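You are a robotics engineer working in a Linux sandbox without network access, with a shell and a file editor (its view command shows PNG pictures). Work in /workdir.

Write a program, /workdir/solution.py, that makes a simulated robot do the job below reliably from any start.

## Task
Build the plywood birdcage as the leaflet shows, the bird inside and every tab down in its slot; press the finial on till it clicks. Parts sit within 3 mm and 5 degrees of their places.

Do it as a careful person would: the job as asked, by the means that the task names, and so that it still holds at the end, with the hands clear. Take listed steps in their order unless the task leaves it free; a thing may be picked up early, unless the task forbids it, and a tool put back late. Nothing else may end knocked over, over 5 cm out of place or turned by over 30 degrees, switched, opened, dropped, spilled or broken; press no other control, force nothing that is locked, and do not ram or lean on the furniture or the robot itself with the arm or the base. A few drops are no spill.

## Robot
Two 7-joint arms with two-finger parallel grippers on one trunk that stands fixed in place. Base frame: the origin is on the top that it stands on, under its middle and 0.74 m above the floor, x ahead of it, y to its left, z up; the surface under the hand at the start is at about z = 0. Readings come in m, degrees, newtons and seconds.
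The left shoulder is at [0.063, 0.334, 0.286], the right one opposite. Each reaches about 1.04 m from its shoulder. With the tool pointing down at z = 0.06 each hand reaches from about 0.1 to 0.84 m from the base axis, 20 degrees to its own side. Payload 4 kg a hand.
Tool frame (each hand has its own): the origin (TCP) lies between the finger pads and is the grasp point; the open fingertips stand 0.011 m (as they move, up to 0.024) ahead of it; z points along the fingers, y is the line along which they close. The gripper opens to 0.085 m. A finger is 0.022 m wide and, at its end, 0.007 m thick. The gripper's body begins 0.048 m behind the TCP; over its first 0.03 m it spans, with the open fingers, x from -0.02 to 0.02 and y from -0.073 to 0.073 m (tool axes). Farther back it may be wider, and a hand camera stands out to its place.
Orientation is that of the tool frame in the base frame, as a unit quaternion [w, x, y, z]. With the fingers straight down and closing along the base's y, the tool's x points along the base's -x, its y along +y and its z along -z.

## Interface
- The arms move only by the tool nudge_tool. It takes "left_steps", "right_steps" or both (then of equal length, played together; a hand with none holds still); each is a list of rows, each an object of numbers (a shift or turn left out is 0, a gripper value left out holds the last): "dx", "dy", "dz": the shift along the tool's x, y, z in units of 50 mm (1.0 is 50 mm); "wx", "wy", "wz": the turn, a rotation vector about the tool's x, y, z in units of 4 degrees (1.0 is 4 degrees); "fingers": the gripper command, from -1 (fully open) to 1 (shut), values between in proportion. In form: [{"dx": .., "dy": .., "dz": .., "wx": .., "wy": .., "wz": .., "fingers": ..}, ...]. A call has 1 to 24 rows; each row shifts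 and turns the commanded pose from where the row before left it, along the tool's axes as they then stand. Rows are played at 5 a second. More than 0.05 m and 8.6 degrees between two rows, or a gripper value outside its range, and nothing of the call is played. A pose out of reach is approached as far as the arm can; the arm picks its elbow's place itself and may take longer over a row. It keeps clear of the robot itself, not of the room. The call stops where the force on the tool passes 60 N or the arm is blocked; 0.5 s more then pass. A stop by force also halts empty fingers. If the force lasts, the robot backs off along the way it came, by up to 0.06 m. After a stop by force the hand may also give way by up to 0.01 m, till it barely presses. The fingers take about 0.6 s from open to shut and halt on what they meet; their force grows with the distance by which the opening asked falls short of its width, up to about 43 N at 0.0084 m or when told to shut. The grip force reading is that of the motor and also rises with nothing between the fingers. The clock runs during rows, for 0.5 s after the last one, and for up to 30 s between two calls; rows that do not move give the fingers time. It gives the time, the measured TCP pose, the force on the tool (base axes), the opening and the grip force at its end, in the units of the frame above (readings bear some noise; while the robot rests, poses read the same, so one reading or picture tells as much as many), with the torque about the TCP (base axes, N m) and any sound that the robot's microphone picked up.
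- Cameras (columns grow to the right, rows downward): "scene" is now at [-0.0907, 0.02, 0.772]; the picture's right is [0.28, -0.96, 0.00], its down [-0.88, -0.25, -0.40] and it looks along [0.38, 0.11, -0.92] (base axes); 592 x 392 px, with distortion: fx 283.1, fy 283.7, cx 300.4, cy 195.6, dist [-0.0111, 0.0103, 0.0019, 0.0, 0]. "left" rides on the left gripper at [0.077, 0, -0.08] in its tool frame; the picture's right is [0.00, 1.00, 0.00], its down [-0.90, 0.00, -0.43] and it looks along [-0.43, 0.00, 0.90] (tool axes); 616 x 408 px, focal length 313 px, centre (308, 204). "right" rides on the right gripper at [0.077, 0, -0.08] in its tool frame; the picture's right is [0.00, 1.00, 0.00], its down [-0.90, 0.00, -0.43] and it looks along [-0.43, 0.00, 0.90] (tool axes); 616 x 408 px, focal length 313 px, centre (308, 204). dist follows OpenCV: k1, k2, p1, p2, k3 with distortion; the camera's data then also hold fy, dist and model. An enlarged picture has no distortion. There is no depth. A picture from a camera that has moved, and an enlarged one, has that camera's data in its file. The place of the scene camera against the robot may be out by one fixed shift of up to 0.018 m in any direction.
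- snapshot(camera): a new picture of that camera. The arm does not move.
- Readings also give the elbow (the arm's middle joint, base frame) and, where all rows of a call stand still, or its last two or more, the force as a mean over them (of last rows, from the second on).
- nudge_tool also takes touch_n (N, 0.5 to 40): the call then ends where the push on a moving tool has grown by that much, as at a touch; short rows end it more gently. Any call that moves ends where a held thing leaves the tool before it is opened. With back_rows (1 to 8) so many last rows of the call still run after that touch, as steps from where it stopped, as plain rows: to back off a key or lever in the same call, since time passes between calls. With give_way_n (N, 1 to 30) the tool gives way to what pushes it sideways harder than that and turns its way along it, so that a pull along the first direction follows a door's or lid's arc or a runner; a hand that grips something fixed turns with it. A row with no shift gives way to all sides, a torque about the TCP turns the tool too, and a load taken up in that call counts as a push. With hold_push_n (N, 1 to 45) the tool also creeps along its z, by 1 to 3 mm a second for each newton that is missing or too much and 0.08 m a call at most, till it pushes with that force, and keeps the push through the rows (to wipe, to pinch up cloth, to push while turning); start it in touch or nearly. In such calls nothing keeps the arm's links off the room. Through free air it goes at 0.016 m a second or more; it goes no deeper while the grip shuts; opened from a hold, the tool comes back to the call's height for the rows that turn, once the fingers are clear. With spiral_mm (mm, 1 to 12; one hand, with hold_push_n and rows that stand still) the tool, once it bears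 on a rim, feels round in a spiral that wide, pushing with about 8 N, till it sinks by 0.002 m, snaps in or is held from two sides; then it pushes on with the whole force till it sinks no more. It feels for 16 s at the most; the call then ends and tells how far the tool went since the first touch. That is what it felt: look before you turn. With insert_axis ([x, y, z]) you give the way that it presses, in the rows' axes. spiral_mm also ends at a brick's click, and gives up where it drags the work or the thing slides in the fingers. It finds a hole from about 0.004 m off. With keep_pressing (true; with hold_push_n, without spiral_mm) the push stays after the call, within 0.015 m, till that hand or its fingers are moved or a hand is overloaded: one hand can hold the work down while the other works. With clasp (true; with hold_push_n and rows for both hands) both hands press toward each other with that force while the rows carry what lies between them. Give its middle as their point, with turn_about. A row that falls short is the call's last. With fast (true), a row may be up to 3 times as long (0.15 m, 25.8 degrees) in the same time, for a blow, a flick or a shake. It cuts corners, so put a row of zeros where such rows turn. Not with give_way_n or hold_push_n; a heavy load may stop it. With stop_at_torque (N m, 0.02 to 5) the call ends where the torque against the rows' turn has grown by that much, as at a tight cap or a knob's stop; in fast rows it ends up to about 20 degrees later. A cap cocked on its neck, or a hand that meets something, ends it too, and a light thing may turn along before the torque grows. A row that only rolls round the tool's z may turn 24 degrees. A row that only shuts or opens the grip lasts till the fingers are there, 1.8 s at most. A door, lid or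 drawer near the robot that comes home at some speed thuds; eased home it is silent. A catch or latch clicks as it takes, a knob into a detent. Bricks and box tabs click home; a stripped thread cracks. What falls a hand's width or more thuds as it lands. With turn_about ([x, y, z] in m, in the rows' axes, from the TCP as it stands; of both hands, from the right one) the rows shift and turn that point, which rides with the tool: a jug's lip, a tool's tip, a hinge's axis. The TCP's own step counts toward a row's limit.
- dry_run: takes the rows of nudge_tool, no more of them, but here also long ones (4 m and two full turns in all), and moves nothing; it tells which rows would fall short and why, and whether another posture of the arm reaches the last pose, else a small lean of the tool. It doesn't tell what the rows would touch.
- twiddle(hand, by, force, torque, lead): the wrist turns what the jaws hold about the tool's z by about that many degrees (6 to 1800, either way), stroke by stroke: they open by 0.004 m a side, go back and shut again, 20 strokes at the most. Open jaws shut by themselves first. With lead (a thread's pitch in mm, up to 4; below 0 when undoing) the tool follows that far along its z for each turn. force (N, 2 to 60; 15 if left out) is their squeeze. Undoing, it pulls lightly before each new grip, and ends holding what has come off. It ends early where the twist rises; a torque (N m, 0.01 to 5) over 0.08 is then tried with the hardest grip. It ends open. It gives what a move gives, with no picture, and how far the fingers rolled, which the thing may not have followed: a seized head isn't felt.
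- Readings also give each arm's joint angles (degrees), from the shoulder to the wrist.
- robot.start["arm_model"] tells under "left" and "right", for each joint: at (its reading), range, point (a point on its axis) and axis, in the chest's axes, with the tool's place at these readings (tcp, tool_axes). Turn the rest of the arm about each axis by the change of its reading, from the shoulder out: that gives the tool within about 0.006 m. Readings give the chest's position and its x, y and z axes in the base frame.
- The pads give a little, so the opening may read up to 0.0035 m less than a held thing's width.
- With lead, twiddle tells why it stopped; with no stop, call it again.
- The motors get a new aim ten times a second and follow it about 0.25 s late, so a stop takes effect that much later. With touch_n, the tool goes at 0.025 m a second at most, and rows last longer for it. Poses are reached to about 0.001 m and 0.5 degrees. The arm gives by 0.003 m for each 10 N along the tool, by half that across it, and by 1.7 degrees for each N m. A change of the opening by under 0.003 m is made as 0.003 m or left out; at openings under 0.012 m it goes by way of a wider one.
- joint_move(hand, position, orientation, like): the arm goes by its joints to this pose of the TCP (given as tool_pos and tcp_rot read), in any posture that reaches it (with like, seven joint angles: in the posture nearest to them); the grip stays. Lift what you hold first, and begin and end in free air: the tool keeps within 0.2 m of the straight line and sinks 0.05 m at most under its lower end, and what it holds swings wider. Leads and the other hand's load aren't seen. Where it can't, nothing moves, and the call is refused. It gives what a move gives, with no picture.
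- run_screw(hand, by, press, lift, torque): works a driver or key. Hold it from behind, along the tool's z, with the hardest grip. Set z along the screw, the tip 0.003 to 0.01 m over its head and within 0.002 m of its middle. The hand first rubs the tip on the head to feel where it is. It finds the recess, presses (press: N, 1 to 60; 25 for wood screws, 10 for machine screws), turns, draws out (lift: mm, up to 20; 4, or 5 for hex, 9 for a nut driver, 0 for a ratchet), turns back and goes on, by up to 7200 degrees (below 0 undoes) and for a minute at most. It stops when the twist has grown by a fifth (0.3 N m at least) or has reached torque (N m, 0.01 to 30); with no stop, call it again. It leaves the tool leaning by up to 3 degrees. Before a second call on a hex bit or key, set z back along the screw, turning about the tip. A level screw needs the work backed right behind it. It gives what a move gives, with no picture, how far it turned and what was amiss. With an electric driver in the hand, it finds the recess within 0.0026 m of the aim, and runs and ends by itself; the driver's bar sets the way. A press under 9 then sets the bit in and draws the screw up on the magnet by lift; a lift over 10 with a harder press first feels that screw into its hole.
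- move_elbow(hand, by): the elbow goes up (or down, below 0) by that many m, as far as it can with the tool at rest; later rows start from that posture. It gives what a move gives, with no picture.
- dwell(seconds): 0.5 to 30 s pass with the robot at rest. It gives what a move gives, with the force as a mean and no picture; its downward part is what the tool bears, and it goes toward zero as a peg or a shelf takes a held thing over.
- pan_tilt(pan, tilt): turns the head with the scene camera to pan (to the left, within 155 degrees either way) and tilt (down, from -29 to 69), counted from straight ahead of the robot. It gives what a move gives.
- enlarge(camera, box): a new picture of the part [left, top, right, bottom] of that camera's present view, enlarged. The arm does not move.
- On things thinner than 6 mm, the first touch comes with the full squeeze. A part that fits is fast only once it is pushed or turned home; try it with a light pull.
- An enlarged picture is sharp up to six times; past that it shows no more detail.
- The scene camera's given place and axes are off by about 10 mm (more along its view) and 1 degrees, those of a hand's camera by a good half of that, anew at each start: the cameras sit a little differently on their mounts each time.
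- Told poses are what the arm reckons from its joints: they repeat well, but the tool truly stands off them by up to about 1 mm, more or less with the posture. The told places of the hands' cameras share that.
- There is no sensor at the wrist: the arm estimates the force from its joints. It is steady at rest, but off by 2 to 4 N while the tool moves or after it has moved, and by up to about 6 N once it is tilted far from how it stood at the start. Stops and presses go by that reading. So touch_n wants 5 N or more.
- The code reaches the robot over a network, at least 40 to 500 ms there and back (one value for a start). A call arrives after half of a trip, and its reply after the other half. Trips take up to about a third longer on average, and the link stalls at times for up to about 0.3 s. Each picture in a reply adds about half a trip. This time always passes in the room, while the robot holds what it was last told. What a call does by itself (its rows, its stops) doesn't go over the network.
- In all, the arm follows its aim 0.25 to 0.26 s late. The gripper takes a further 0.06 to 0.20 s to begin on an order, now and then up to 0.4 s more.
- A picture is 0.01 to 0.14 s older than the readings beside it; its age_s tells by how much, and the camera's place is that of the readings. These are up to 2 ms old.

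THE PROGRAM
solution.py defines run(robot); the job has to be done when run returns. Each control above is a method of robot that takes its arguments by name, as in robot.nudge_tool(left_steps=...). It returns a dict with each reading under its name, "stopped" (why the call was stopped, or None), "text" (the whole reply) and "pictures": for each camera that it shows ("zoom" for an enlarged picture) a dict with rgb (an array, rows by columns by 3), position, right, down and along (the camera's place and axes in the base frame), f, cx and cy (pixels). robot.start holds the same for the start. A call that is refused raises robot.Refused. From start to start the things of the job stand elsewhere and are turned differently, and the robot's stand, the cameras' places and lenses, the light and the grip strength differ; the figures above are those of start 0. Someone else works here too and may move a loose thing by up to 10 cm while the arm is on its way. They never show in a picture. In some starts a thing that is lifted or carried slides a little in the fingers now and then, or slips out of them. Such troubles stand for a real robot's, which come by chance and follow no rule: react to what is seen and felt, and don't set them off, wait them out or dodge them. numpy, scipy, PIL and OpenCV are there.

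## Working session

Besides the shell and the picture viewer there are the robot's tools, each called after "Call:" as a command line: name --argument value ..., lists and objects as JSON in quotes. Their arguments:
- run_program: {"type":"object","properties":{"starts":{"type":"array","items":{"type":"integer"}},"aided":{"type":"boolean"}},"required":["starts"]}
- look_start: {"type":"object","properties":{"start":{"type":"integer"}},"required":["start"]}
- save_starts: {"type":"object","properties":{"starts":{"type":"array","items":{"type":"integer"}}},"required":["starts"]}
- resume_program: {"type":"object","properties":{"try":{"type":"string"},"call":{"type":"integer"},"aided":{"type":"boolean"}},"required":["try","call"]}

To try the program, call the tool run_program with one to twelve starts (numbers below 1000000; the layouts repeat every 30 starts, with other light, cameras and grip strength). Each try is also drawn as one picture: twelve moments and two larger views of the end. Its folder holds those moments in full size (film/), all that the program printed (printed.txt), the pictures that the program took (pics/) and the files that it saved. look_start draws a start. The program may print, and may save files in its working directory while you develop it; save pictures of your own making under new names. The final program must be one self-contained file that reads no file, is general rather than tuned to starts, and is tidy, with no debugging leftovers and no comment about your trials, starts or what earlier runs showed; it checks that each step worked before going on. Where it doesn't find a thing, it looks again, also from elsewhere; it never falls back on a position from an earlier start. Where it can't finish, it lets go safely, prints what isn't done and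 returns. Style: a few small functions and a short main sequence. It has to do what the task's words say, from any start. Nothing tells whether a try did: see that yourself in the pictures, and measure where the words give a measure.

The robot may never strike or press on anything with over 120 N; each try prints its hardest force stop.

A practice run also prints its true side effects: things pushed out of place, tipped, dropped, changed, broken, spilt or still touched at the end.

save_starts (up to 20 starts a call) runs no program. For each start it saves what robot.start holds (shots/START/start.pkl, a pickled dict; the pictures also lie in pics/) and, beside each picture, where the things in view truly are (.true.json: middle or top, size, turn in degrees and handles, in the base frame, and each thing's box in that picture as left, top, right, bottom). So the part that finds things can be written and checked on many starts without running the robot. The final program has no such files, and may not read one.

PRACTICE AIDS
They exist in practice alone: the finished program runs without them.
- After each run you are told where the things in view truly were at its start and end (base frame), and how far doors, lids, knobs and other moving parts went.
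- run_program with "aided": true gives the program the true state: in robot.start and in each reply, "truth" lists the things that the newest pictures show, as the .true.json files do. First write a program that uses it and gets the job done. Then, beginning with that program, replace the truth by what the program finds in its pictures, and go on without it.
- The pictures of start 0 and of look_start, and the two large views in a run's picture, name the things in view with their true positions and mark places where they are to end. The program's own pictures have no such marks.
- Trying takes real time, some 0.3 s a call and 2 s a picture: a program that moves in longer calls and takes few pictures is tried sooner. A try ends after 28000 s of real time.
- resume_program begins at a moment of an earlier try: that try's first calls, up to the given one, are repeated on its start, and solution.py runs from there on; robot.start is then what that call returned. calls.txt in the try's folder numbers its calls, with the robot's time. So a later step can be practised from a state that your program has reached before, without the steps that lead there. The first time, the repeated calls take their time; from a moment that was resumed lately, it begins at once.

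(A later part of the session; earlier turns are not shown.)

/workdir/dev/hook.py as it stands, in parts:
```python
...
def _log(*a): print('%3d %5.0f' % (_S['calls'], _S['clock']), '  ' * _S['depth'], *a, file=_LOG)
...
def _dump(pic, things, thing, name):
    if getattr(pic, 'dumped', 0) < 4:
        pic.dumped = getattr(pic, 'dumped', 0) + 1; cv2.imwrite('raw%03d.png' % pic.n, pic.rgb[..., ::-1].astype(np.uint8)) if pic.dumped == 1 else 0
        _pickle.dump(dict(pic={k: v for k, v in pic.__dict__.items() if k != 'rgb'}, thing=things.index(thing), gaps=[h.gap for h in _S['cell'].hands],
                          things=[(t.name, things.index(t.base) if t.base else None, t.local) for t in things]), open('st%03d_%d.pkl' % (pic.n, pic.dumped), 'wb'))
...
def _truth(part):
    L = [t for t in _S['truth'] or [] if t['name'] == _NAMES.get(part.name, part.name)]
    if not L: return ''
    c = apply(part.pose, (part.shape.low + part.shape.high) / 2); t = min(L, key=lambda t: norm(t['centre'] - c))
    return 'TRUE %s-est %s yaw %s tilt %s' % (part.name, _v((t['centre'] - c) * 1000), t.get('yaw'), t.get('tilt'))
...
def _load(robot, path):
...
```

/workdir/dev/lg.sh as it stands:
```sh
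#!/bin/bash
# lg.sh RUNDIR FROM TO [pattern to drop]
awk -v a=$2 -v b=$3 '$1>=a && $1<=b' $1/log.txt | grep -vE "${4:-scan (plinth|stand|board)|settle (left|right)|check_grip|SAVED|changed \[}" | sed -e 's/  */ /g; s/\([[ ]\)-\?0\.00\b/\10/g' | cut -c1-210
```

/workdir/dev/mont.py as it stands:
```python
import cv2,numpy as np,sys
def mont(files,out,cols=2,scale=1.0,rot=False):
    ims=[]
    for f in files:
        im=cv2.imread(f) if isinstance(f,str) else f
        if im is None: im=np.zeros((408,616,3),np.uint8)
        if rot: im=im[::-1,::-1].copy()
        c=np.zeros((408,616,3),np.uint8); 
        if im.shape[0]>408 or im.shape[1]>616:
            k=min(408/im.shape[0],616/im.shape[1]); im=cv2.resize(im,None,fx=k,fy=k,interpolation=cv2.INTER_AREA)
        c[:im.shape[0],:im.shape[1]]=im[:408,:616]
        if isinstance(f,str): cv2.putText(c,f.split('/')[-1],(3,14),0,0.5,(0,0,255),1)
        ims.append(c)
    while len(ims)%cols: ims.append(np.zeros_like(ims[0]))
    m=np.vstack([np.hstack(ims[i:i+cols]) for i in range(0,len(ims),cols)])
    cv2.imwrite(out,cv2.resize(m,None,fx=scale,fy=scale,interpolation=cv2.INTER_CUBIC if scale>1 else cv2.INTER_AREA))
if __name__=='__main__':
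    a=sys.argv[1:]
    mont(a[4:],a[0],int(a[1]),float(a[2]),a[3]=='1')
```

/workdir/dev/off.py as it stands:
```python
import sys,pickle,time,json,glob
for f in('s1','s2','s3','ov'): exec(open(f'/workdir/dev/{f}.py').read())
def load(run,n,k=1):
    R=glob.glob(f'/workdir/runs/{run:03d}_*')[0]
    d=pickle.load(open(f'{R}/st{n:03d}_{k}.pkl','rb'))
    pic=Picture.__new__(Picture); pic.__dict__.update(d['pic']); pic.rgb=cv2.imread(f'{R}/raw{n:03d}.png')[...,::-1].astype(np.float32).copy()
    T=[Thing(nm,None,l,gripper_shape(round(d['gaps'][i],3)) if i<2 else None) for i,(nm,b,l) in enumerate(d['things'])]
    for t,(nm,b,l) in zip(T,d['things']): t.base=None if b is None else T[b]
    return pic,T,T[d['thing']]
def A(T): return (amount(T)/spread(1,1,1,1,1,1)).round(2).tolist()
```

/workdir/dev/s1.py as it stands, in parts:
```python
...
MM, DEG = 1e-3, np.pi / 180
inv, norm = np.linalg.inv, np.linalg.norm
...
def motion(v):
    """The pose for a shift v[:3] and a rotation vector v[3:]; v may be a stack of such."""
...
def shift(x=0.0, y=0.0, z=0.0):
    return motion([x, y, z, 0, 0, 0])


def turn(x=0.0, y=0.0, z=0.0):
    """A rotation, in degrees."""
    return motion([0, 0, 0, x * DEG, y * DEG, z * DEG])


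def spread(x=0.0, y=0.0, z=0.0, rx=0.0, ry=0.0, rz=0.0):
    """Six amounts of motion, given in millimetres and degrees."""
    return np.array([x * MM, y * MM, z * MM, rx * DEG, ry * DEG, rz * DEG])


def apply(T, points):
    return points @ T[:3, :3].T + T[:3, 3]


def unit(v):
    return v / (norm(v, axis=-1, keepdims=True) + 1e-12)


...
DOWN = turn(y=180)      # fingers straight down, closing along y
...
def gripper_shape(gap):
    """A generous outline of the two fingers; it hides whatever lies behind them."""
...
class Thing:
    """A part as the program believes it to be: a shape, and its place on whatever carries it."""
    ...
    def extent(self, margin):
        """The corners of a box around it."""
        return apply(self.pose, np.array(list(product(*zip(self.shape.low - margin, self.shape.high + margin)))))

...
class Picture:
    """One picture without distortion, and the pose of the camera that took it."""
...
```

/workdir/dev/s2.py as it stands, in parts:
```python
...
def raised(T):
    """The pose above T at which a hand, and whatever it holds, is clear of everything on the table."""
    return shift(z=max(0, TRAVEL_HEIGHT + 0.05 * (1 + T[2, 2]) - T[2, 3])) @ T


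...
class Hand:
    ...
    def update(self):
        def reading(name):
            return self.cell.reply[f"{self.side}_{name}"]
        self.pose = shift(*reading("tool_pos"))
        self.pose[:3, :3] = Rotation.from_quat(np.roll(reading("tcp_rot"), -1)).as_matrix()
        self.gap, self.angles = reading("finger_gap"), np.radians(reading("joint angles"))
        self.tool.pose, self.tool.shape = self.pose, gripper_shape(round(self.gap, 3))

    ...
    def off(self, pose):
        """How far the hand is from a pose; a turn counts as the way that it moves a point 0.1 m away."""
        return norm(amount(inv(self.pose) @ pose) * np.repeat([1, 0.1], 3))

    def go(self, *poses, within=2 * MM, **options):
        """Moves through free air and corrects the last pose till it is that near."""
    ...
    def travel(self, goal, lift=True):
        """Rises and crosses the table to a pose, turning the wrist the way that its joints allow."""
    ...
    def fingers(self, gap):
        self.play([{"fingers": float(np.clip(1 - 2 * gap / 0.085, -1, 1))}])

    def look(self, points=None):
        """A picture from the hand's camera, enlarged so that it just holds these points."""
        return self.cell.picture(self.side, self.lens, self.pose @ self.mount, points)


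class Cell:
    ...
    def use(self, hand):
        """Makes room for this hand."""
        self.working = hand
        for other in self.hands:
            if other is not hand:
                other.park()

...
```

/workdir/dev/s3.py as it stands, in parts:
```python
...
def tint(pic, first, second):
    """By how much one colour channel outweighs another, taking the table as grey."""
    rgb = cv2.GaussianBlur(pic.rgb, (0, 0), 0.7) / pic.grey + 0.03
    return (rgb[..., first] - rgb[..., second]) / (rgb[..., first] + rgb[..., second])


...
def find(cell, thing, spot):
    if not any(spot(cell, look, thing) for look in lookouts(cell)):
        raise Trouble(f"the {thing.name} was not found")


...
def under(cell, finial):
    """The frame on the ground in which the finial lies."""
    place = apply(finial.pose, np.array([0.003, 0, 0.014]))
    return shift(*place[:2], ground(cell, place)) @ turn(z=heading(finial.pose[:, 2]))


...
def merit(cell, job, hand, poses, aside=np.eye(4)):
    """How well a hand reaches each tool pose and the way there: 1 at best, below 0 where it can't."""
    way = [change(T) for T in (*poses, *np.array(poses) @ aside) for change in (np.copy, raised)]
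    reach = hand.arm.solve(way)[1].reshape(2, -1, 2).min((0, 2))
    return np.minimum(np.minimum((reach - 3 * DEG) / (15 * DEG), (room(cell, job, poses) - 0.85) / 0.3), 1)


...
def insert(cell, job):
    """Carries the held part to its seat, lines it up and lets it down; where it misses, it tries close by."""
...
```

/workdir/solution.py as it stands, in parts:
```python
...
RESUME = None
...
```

View /workdir/runs/029_start9/film.png

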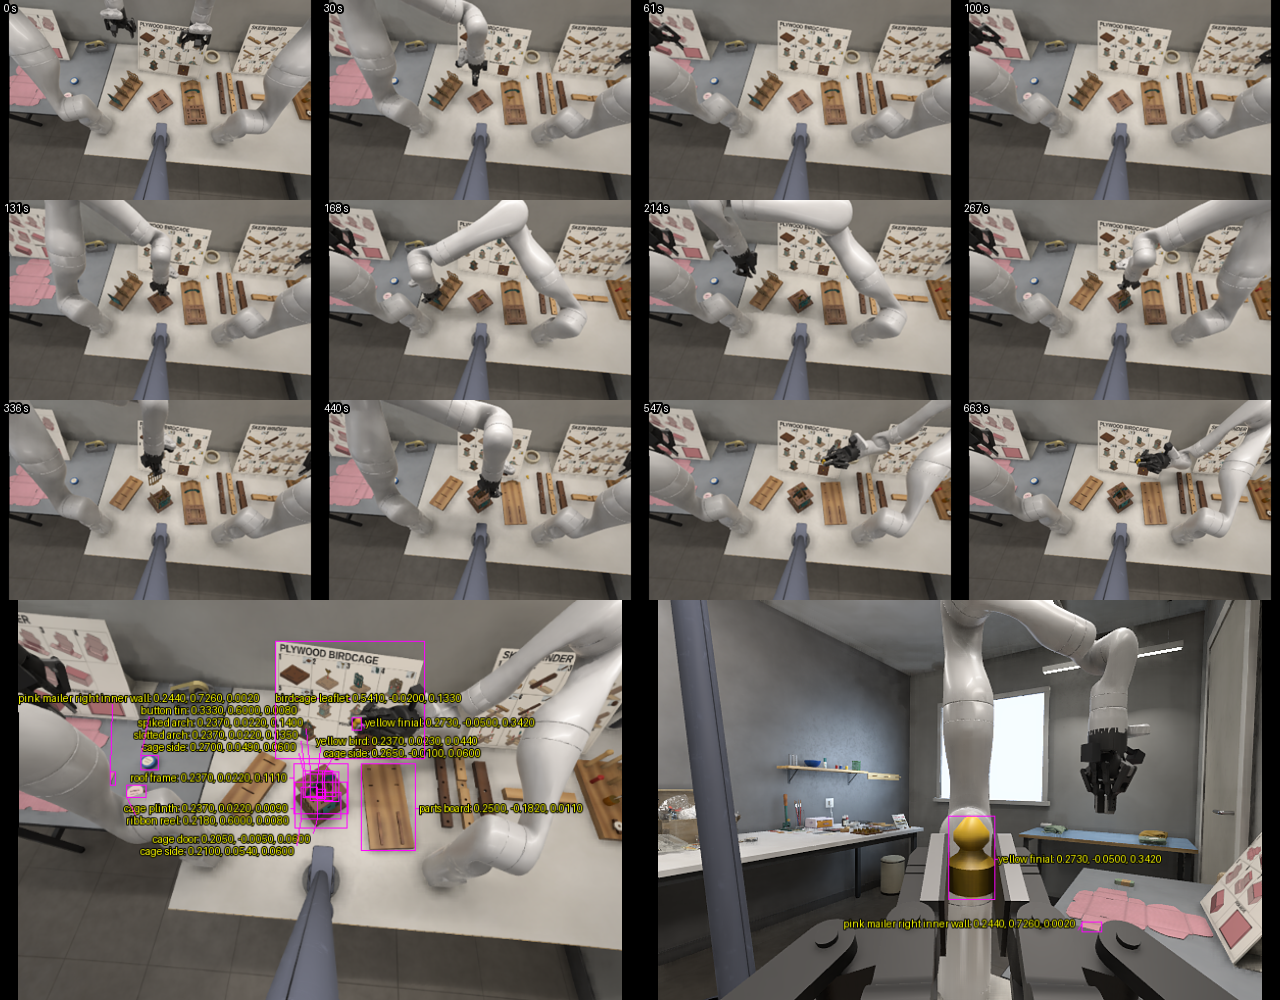

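```bash
cd /workdir; R=runs/029_start9; python3 dev/mont.py /tmp/m.png 2 1.2 0 $R/ov280.jpg $R/ov299.jpg $R/ov309.jpg $R/ov319.jpg runs/029_start3/ov306.jpg runs/029_start3/ov288.jpg; dev/lg.sh runs/029_start9 330 345
```

```text
330 617 ! nudge_tool the right wrist leant on something, up to 12 N [[4.3, 2.5, 2.2]] []
334 620 settle (0, -1)[-0.21 -0.50 -0.36 -0.08 -0.08 -0.11] calls 3
335 622 lower 7 [0.01 -0.79 7.43 -0.08 -0.08 -0.11] [2.1, 3.2, 2.0] TRUE finial-est [-0.38 -0.28 -0.03] yaw -39.0 tilt 4 calls 1
336 624 ! nudge_tool the right forearm leant on something, up to 34 N | hardest press of base, trunk or arm so far: 34 N [[2.6, 4.0, 11.9]] []
336 624 lower 12 [-0.20 -0.72 2.62 -0.39 -0.44 0.04] [2.6, 4.0, 11.9] TRUE finial-est [-0.43 0.03 0.78] yaw -39.0 tilt 4 calls 1
337 625 ! nudge_tool the right forearm leant on something, up to 34 N | hardest press of base, trunk or arm so far: 34 N [[3.1, 2.4, 1.2]] []
338 626 ! nudge_tool hardest press of base, trunk or arm so far: 34 N [[3.0, 2.2, 0.2]] []
339 628 ! nudge_tool hardest press of base, trunk or arm so far: 34 N [[1.8, 2.9, 1.2]] []
340 632 ! nudge_tool hardest press of base, trunk or arm so far: 34 N [[2.1, 3.0, 3.0]] []
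340 632 lower 7 [0.48 3.36 8.07 0.09 -0.57 -0.09] [2.1, 3.0, 3.0] TRUE finial-est [-0.65 0.49 0.36] yaw -39.0 tilt 4 calls 1
341 632 ! nudge_tool hardest press of base, trunk or arm so far: 34 N [[3.1, 1.7, 1.2]] []
342 634 ! nudge_tool the right wrist leant on something, up to 54 N | hardest press of base, trunk or arm so far: 45 N | stops so far: 1 | stopped in row 6 (right hand): the arm was blocked (hand on something o
342 634 TROUBLE the right hand was stopped (stopped in row 6 (right hand): the arm was blocked (hand on something outside); the commanded pose is now the measured one)
342 634 regroup finial
343 635 ! nudge_tool hardest press of base, trunk or arm so far: 45 N | stops so far: 1 [[2.3, 3.1, 0.1]] []
344 638 ! nudge_tool hardest press of base, trunk or arm so far: 45 N | stops so far: 1 [[3.6, 3.6, -0.4]] []
345 640 ! joint_move hardest press of base, trunk or arm so far: 45 N | stops so far: 1 [] []
```

View /tmp/m.png

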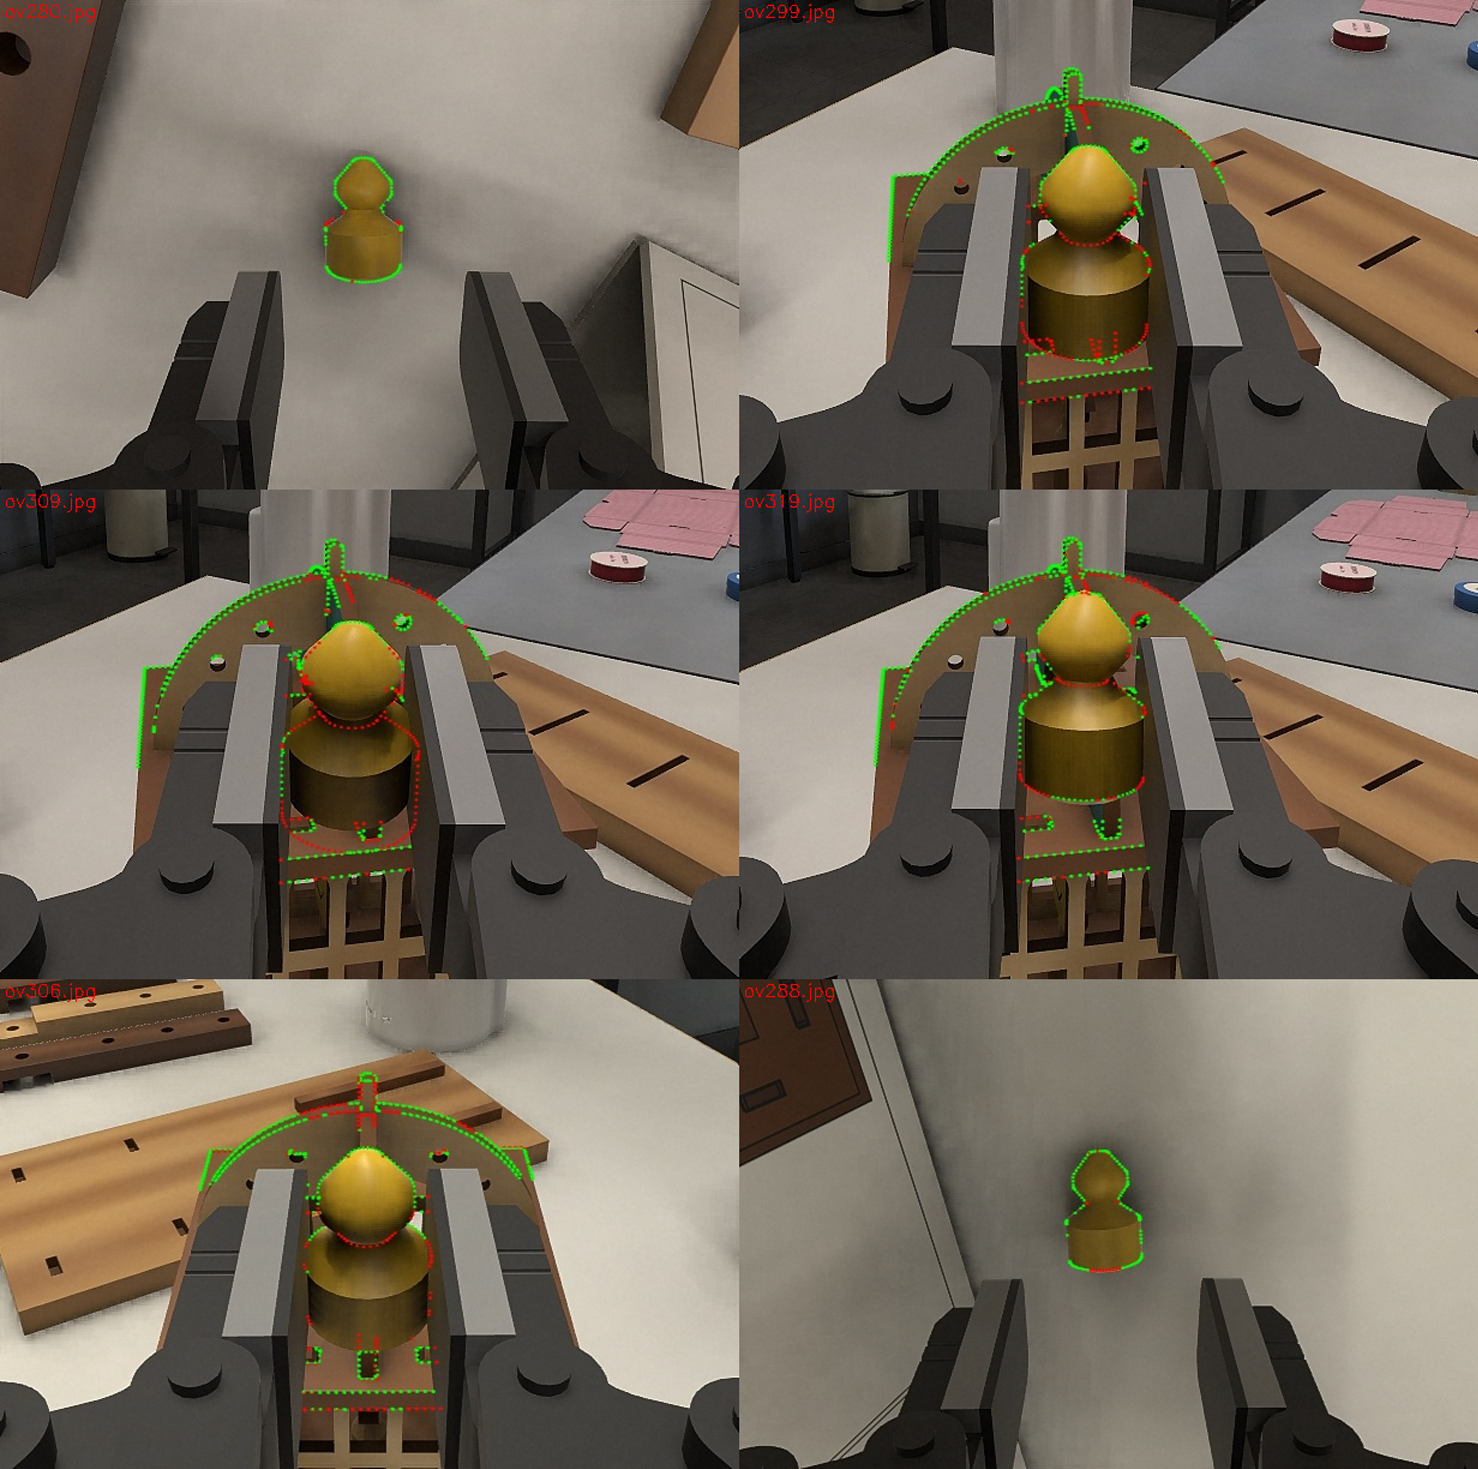

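```bash
cd /workdir; cat > /tmp/y.py <<'EOF'
exec(open('/workdir/dev/off.py').read())
sys.path.insert(0,'/workdir/dev'); from mont import mont
def load(R,n,k=1):
    R=f'/workdir/runs/{R}'
    d=pickle.load(open(f'{R}/st{n:03d}_{k}.pkl','rb'))
    pic=Picture.__new__(Picture); pic.__dict__.update(d['pic']); pic.rgb=cv2.imread(f'{R}/raw{n:03d}.png')[...,::-1].astype(np.float32).copy()
    T=[Thing(nm,None,l,gripper_shape(round(d['gaps'][i],3)) if i<2 else None) for i,(nm,b,l) in enumerate(d['things'])]
    for t,(nm,b,l) in zip(T,d['things']): t.base=None if b is None else T[b]
    return pic,T,T[d['thing']]
ims=[]
for R,n in (('029_start9',299),('029_start9',309),('029_start3',306),('029_start3',288)):
    pic,T,t=load(R,n)
    y=tint(pic,1,2)-np.abs(tint(pic,0,1))
    ims+= [pic.rgb[...,::-1].astype(np.uint8), cv2.applyColorMap(np.clip(y*400,0,255).astype(np.uint8),cv2.COLORMAP_JET)]
mont(ims,'/tmp/m.png',2,1.0)
EOF
python3 /tmp/y.py; for s in 4 11; do N=$(grep "SAVED job 8" runs/029_start$s/log.txt | awk '{print $1}'); dev/lg.sh runs/029_start$s $N 999 | grep -E "finial|lower|sight_seat|settle|!" | head -32; echo; done
```

```text
307 624 spot_finial finial
312 636 best finial [0.88 0.71 0.64 0.60] moved 1.1 [455.63 4.27 11.30 180.00 77.00 176.88]
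312 636 best finial [0.89 0.84] moved 0.3 [455.47 3.96 11.31 179.98 76.86 -179.45]
312 636 plan finial right 0 seat [0 0 48.00 0 0 -120.00] calls 0
312 636 pick finial
315 644 best finial [0.71 0.59 0.52 0.50] moved 4.7 [459.23 1.14 11.30 180.00 77.00 180.00]
315 644 best finial [0.91 0.90] moved 2.6 [459.69 1.89 8.87 -179.10 89.98 178.86]
318 648 best finial [0.87 0.87] moved 0.6 [460.23 2.07 8.92 179.99 89.78 177.97]
319 650 grasp finial
322 655 = gap 0.0176 inhand [0.30 0 -0.18 0 0.22 0] J [33, 44, -12, 90, 15, 45, -54] TRUE finial-est [-1.16 0.67 -0.77] yaw 42.0 tilt 102 calls 3
322 655 insert finial
333 696 lower 7 [-0.13 3.79 8.64 0.01 -0.02 0.04] [-0.9, -0.2, 1.5] TRUE finial-est [-1.46 0.54 0.50] yaw -93.0 tilt 10 calls 1
336 699 scan finial 0.46 [0.07 0 -0.70 0 2.18 0]
336 699 fit finial 0.46 [-0.97 0.19 0.23 0.74 2.22 0.03] -> [378.95 -49.45 175.66 0.67 4.45 101.35]
336 699 sight_seat inhand [1.27 -0.03 -0.09 -0.04 -4.18 0.74] J [-7, 62, -1, 115, 108, -94, -2] TRUE finial-est [-0.90 1.36 0.39] yaw -93.0 tilt 10 calls 1
342 707 settle (0, 0)[0.56 -0.41 -0.60 -0.11 -0.14 -0.25] calls 5
343 709 lower 7 [0.79 0.01 8.43 -0.09 0.08 -0.25] [1.2, -0.6, 2.1] TRUE finial-est [-1.23 0.16 0.61] yaw -93.0 tilt 6 calls 1
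344 711 lower 12 [1.33 -0.22 -0.06 -0.36 -0.87 -0.09] [0.7, 0.0, 13.1] TRUE finial-est [-0.37 0.84 1.10] yaw -94.0 tilt 5 calls 1
347 716 press finial
354 726 ! nudge_tool heard: snap [[0.3, -1.3, 16.5]] []
358 730 scan finial 0 [0 0 0 0 0 0]
358 730 fit finial 0 [0 0 0 0 0 0] -> [356.51 59.02 161.97 -0.25 0.14 100.80]
358 730 sits_right False[0 0 0 0 0 0]TRUE finial-est [-0.45 0.96 0.03] yaw -93.0 tilt 0 calls 2
358 730 regroup finial
373 776 press finial
375 780 scan finial 0.75 [0 0 -0.50 0 0 0]
375 780 fit finial 0.78 [0.11 -0.04 -0.28 0.09 -0.64 0] -> [357.81 57.59 162.52 -0.05 -0.62 100.69]
375 780 sits_right True[0.11 -0.04 -0.78 0.09 -0.64 0]TRUE finial-est [-1.83 2.56 -0.52] yaw -93.0 tilt 0 calls 2

265 495 spot_finial finial
270 506 best finial [1.00 0.92 0.87 0.84] moved 13.5 [389.01 -158.50 25.30 -180.00 77.00 -45.00]
270 506 best finial [0.97 0.94] moved 2.8 [389.27 -157.02 22.89 -1.62 89.99 138.55]
270 506 plan finial right 1 seat [0 0 48.00 0 0 130.00] calls 0
270 506 pick finial
275 517 best finial [1.00 0.97 0.75 0.73] moved 3.8 [392.21 -157.45 25.30 180.00 77.00 -42.50]
275 517 best finial [1.00 0.95] moved 1.3 [391.79 -158.67 25.31 180.00 77.02 -44.91]
278 521 best finial [1.00 0.62] moved 3.5 [392.89 -156.51 22.82 -1.44 89.85 139.79]
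279 522 grasp finial
282 528 = gap 0.0172 inhand [-0.79 0 -0.42 0 0.11 0] J [3, 35, -41, 119, 43, 41, 68] TRUE finial-est [-1.18 1.15 -0.35] yaw -129.0 tilt 90 calls 3
282 528 insert finial
292 564 lower 7 [0.49 4.81 7.70 -0.01 -0.11 0.22] [-1.5, -1.7, 3.3] TRUE finial-est [-0.41 0.25 0.93] yaw -91.0 tilt 0 calls 1
295 567 scan finial 0.50 [-2.25 0 -0.37 0 1.09 0]
295 567 fit finial 0.65 [0.79 0.01 -0.15 -0.22 -2.09 0] -> [357.32 -89.80 190.61 -0.17 -0.78 105.12]
295 567 sight_seat inhand [-0.02 -0.06 -2.17 -0.02 1.11 -0.22] J [-23, 55, -17, 116, 122, -78, -15] TRUE finial-est [-1.33 2.00 0.39] yaw -92.0 tilt 0 calls 1
300 573 settle (0, 0)[0.13 0.22 -0.06 0.03 -0.24 -0.21] calls 4
301 576 lower 7 [0.25 0.37 1.94 -0.13 -0.56 -0.21] [0.7, -0.8, 3.8] TRUE finial-est [-0.69 1.55 -0.38] yaw -92.0 tilt 1 calls 1
303 578 press finial
306 583 ! nudge_tool heard: snap [[0.7, -0.2, 2.9]] []
309 585 scan finial 0 [0 0 0 0 0 0]
309 585 fit finial 0 [0 0 0 0 0 0] -> [328.80 16.14 163.19 0.02 0 105.00]
309 585 sits_right False[0 0 0 0 0 0]TRUE finial-est [-2.80 2.86 -1.19] yaw -93.0 tilt 0 calls 2
309 585 regroup finial
325 631 press finial
327 634 scan finial 0.86 [0 0 -1.00 0 0 0]
327 634 fit finial 0.90 [0.08 -0.05 0.33 -0.22 -0.77 0] -> [328.49 16.63 162.07 -0.20 -0.77 104.69]
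327 634 sits_right True[0.08 -0.05 -0.67 -0.22 -0.77 0]TRUE finial-est [-2.49 2.57 -0.07] yaw -93.0 tilt 0 calls 2
```

View /tmp/m.png

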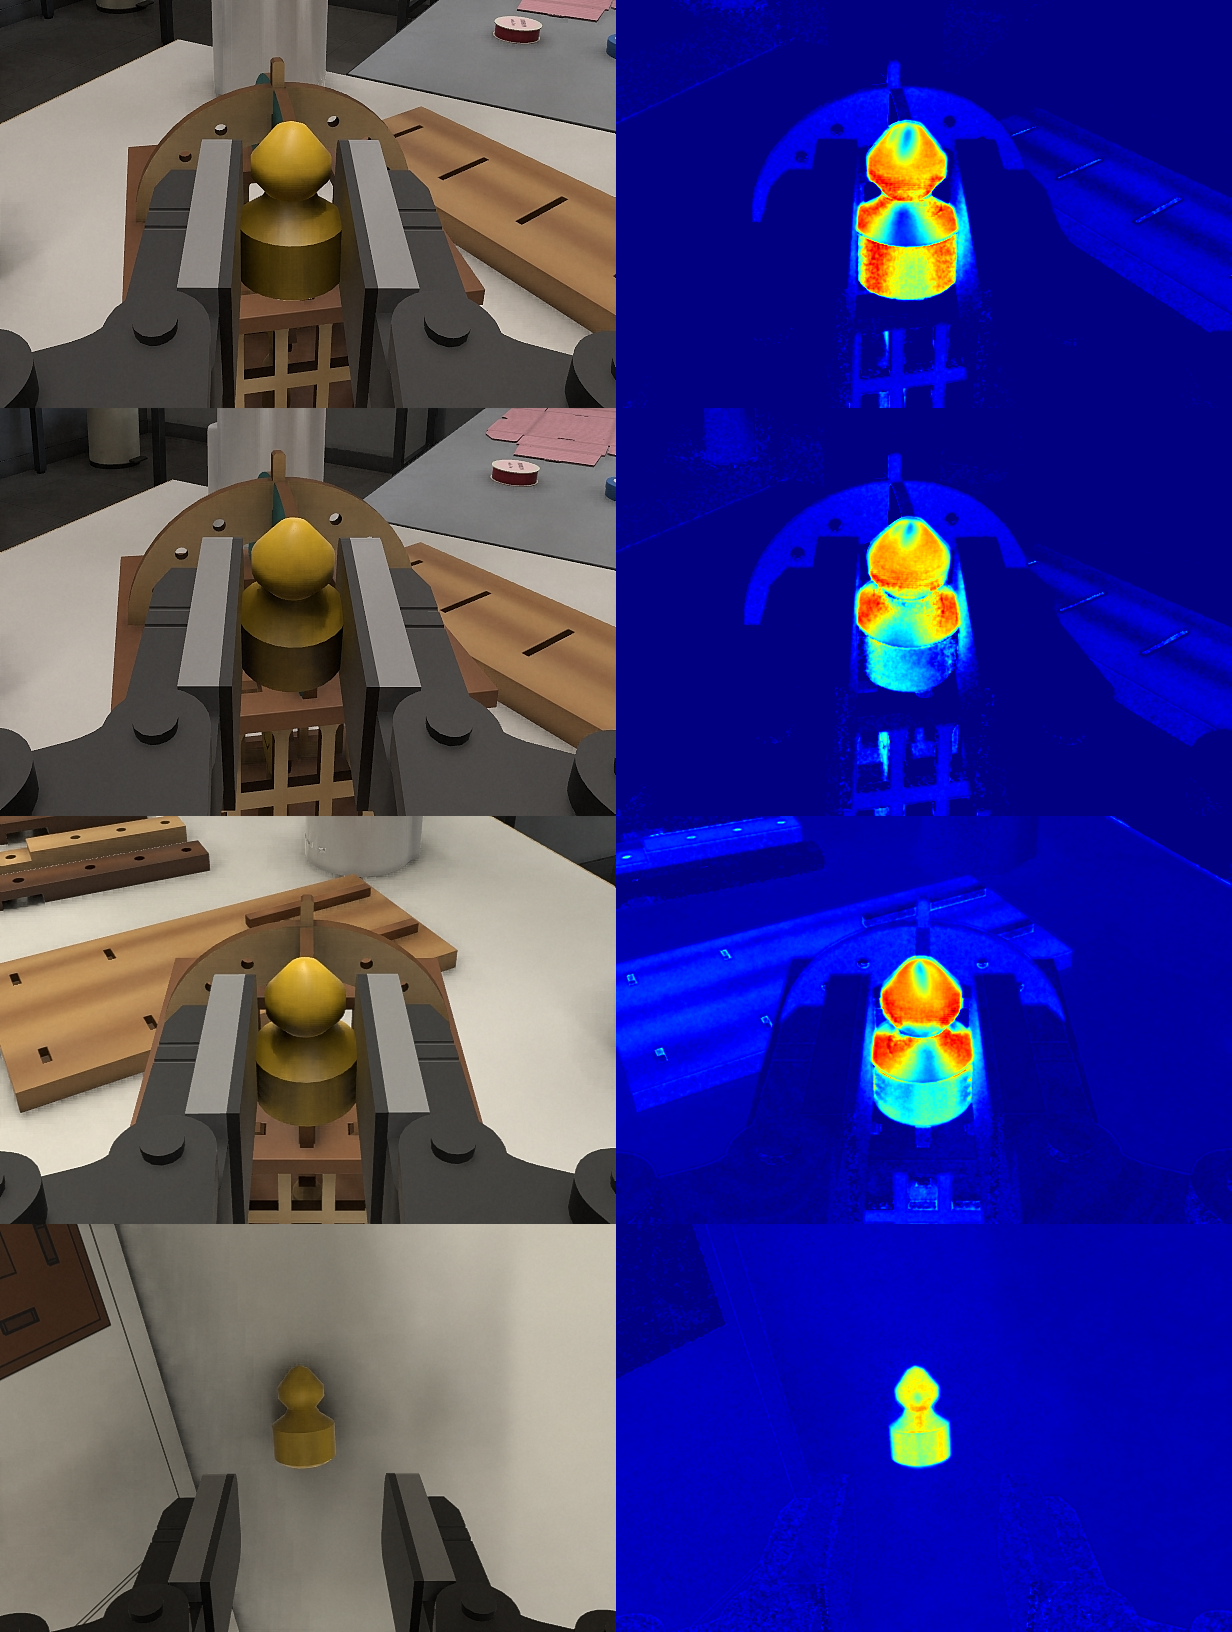

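```bash
cd /workdir; cat > dev/x5.py <<'EOF'


def run(robot):
    cell, jobs, first = _load(robot, RESUME)
    job = jobs[8]; part = job.part
    find(cell, part, spot_finial)
    hand = cell.hands[0]; cell.use(hand); hand.fingers(0.085)
    U = under(cell, part); out = []
    for yaw, lean in ((0, 0), (90, 0), (90, -30), (180, 0), (180, -30), (270, 0), (270, -30), (0, -30)):
        T = U @ turn(z=yaw) @ turn(y=-lean) @ DOWN @ shift(0, 0, -0.055 if not lean else -0.07)
        if merit(cell, job, hand, [T])[0] < 0: _log('skip', yaw, lean); continue
        hand.travel(raised(T)); hand.go(T, touch_n=10)
        pic = hand.look(part.extent(6 * MM)); _dump(pic, cell.things, part, ''); _log('view', yaw, lean, _truth(part))
    hand.go(raised(hand.pose))
EOF
cat > dev/mkx.sh <<'EOF'
#!/bin/bash
cd /workdir; cat dev/s1.py dev/s2.py dev/s3.py dev/hook.py dev/$1.py > solution.py; echo "RESUME = '/workdir/$2'" >> solution.py; python3 -m py_compile solution.py
EOF
chmod +x dev/mkx.sh; dev/mkx.sh x5 runs/029_start3/job8.pkl; python3 -c "
import json
for t in json.load(open('/workdir/shots/3/pics/000_scene.true.json'))['things']:
    if 'finial' in t['name']: print(t)
"
```

```text
{'name': 'yellow finial', 'centre': [0.461, -0.059, 0.008], 'size': [0.018, 0.018, 0.028], 'yaw': -44.0, 'tilt': 102, 'foot_top_z': [-0.006, 0.022], 'box': [369, 154, 378, 161]}
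```

Call:
resume_program --try "029_start3" --call 275 --aided true

```text
start 3: the program ran to its end; ended at 667 s after 29 calls; force stops 0; side effects: none; picture: runs/030_start3/film.png
truly, at the start (base frame, m): cage plinth middle [0.268, 0.013, 0.009], turned 155.0 degrees; cage door middle [0.159, 0.269, 0.06], turned -109.0 degrees; cage side middle [0.215, 0.25, 0.06], turned -109.0 degrees; cage side middle [0.272, 0.231, 0.06], turned -109.0 degrees; cage side middle [0.329, 0.211, 0.06], turned -109.0 degrees; yellow bird middle [0.237, -0.172, 0.04], turned -86.0 degrees; roof frame middle [0.149, -0.204, 0.025], turned -86.0 degrees; slotted arch middle [0.294, -0.194, 0.035], turned -86.0 degrees; spiked arch middle [0.354, -0.19, 0.04], turned -86.0 degrees; yellow finial middle [0.461, -0.059, 0.008], turned -44.0 degrees; birdcage leaflet middle [0.595, -0.029, 0.133], turned -90.0 degrees; parts board middle [0.231, -0.198, 0.011], turned -86.0 degrees; dark arm middle [0.338, -0.368, 0.008], turned 0.0 degrees; slotted stand middle [0.244, 0.24, 0.009], turned -109.0 degrees; masking tape middle [0.623, -0.328, 0.013], turned -90.0 degrees; pale arm middle [0.338, -0.433, 0.008], turned 0.0 degrees
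truly, at the end (base frame, m): cage plinth middle [0.268, 0.013, 0.009], turned 155.0 degrees; cage door middle [0.231, 0.03, 0.06], turned 65.0 degrees; cage side middle [0.251, -0.026, 0.06], turned -25.0 degrees; cage side middle [0.286, 0.051, 0.06], turned 155.0 degrees; cage side middle [0.307, -0.005, 0.06], turned -115.0 degrees; yellow bird middle [0.269, 0.014, 0.044], turned -115.0 degrees; roof frame middle [0.269, 0.012, 0.111], turned -115.0 degrees; slotted arch middle [0.269, 0.012, 0.135], turned -115.0 degrees; spiked arch middle [0.269, 0.012, 0.14], turned -25.0 degrees; yellow finial middle [0.461, -0.059, 0.008], turned -44.0 degrees; birdcage leaflet middle [0.595, -0.029, 0.133], turned -90.0 degrees; cross foot middle [0.318, -0.498, 0.01], turned 0.0 degrees; winder foot middle [0.318, -0.673, 0.01], turned -90.0 degrees; parts board middle [0.231, -0.198, 0.011], turned -86.0 degrees; pale arm middle [0.338, -0.433, 0.008], turned 0.0 degrees; dark arm middle [0.338, -0.368, 0.008], turned 0.0 degrees
truly, parts that move: pink mailer right outer wall turns from 90 (shut) to 0 (open) degrees: -0 at the start, -0 to -0 on the way, -0 at the end; pink mailer right front ear turns from 90 (shut) to 0 (open) degrees: -0 at the start, -0 to -0 on the way, -0 at the end; pink mailer right inner wall turns from 90 (shut) to 0 (open) degrees: 0 at the start, 0 to 0 on the way, 0 at the end
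```

```bash
cd /workdir; grep -E "view|skip" runs/030_start3/log.txt; ls runs/030_start3/raw*; python3 dev/mont.py /tmp/m.png 3 0.8 0 $(for n in $(grep view runs/030_start3/log.txt | awk '{print $1}'); do echo runs/030_start3/raw$n.png; done)
```

```text
287   589  view 0 0 TRUE finial-est [3.62 -3.54 -0.13] yaw -44.0 tilt 102
291   610  view 90 0 TRUE finial-est [3.62 -3.54 -0.13] yaw -44.0 tilt 102
291   610  skip 90 -30
294   624  view 180 0 TRUE finial-est [3.62 -3.54 -0.13] yaw -44.0 tilt 102
297   637  view 180 -30 TRUE finial-est [3.62 -3.54 -0.13] yaw -44.0 tilt 102
300   652  view 270 0 TRUE finial-est [3.62 -3.54 -0.13] yaw -44.0 tilt 102
303   664  view 270 -30 TRUE finial-est [3.62 -3.54 -0.13] yaw -44.0 tilt 102
303   664  skip 0 -30
runs/030_start3/raw280.png
runs/030_start3/raw282.png
runs/030_start3/raw287.png
runs/030_start3/raw291.png
runs/030_start3/raw294.png
runs/030_start3/raw297.png
runs/030_start3/raw300.png
runs/030_start3/raw303.png
```

View /tmp/m.png

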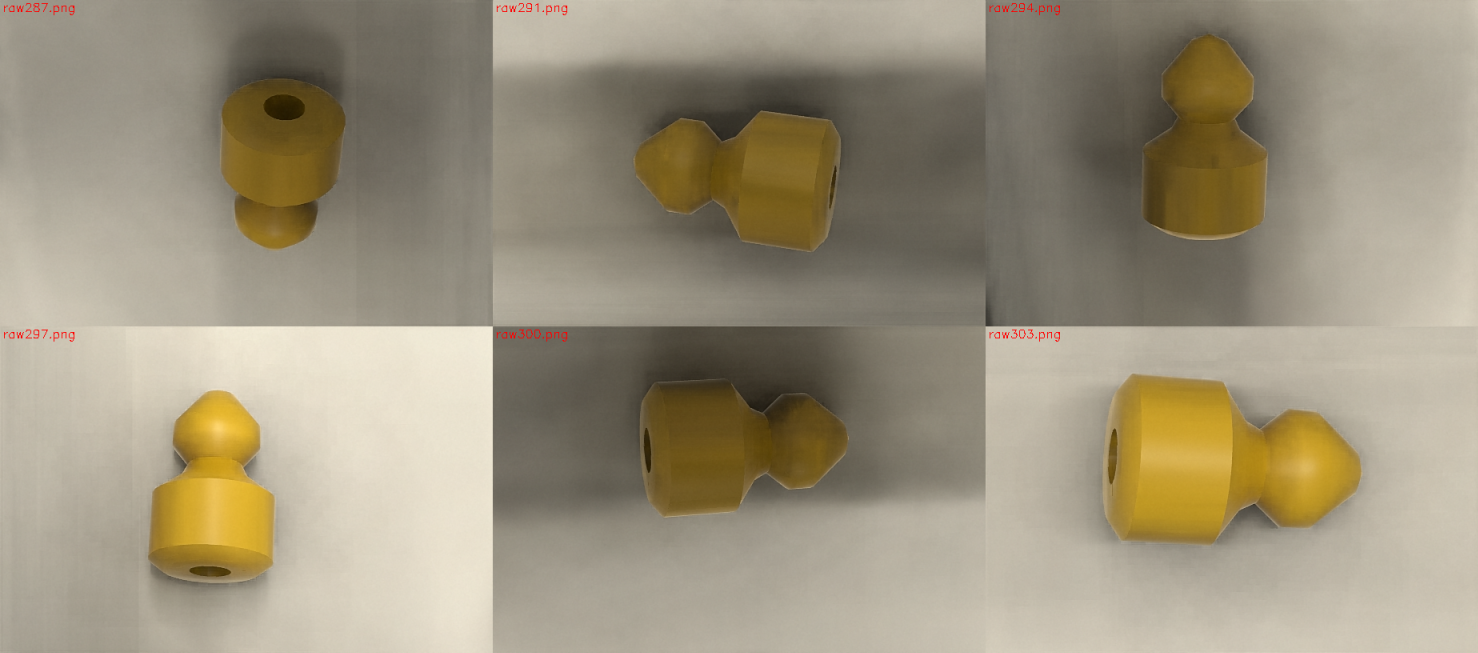

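```bash
cd /workdir; cat >> dev/off.py <<'EOF'
sys.path.insert(0,'/workdir/dev'); from mont import mont
def load(R,n,k=1):
    R=glob.glob(f'/workdir/runs/{R:03d}_*')[0] if isinstance(R,int) else f'/workdir/runs/{R}'
    d=pickle.load(open(f'{R}/st{n:03d}_{k}.pkl','rb'))
    pic=Picture.__new__(Picture); pic.__dict__.update(d['pic']); pic.rgb=cv2.imread(f'{R}/raw{n:03d}.png')[...,::-1].astype(np.float32).copy()
    T=[Thing(nm,None,l,gripper_shape(round(d['gaps'][i],3)) if i<2 else None) for i,(nm,b,l) in enumerate(d['things'])]
    for t,(nm,b,l) in zip(T,d['things']): t.base=None if b is None else T[b]
    return pic,T,T[d['thing']]
EOF
cat > /tmp/y.py <<'EOF'
exec(open('/workdir/dev/off.py').read())
V=[]
for n in (287,291,294,297,300,303):
    pic,T,t=load(30,n)
    y=tint(pic,1,2)-np.abs(tint(pic,0,1))
    m=cv2.resize(y,None,fx=4,fy=4,interpolation=cv2.INTER_CUBIC)>0.17
    c=max(cv2.findContours(m.astype(np.uint8),cv2.RETR_EXTERNAL,cv2.CHAIN_APPROX_NONE)[0],key=len)[:,0]
    V.append((pic,((c+.5)/4-.5)[::12]))
P0=t.pose
def sil(pic,P,prof,pts):
    # distance of each ray from the solid of revolution (mm)
    M=inv(P)@pic.pose; rays=unit(np.c_[(pts-pic.centre)/pic.f,np.ones(len(pts))]@M[:3,:3].T); o=M[:3,3]*1000
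    s0=-(rays@(o-[0,0,14])); s=s0[:,None]+np.linspace(-18,18,241); X=o+rays[:,None]*s[...,None]
    q=np.stack([np.hypot(X[...,0],X[...,1]),X[...,2]],-1); poly=np.vstack([[(-1,prof[0][1])],prof,[(-1,prof[-1][1])]])
    a,b=poly[:-1],poly[1:]; d=b-a; u=np.clip(((q[:,:,None]-a)*d).sum(-1)/(d*d).sum(-1),0,1); D=norm(q[:,:,None]-a-u[...,None]*d,axis=-1).min(-1)
    inside=(q[...,1]>prof[0][1])&(q[...,1]<prof[-1][1])&(q[...,0]<np.interp(q[...,1],prof[:,1],prof[:,0]))
    return np.where(inside,-D,D).min(1)
p0=np.array([(7,0),(9,2),(9,11),(4,15),(3.5,17),(6,19),(6.5,22),(3,27),(1,28)],float)
def res(x):
    P=P0@motion(x[:6]*spread(1,1,1,1,1,1)); prof=p0+x[6:6+p0.size].reshape(-1,2); e=x[6+p0.size:].reshape(-1,2)
    return np.r_[np.concatenate([sil(pic,P,prof,pts+k) for (pic,pts),k in zip(V,e)]),x[5],x[7]*10,x[6:6+p0.size]*.02,e.ravel()*.01]
x=np.zeros(6+p0.size+12); x[:3]=inv(P0)[:3,:3]@[3.6,-3.5,0]
r=least_squares(res,x,loss='soft_l1',f_scale=.2,diff_step=None,x_scale=1,max_nfev=25)
P=P0@motion(r.x[:6]*spread(1,1,1,1,1,1)); print((p0+r.x[6:6+p0.size].reshape(-1,2)).round(2).tolist(), r.x[6+p0.size:].round(1), np.abs(r.fun).mean(), 'tilt',np.degrees(np.arccos(P[2,2])), apply(P,np.array([0,0,.014]))*1000)
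EOF
time python3 /tmp/y.py
```

```text
[[6.83, 0.0], [8.74, 0.57], [8.68, 10.26], [4.81, 13.05], [3.72, 15.42], [6.32, 18.78], [6.21, 21.58], [2.27, 26.35], [-0.61, 27.74]] [-8.3 -4.9  0.7  0.7  1.9  0.6  5.3  5.2 -2.6  4.8  2.7 12.2] 0.13102774239538037 tilt 102.84966524402823 [460.92502756 -58.94292589   6.76463822]
real	3m55.153s
user	3m56.397s
sys	0m0.299s
```

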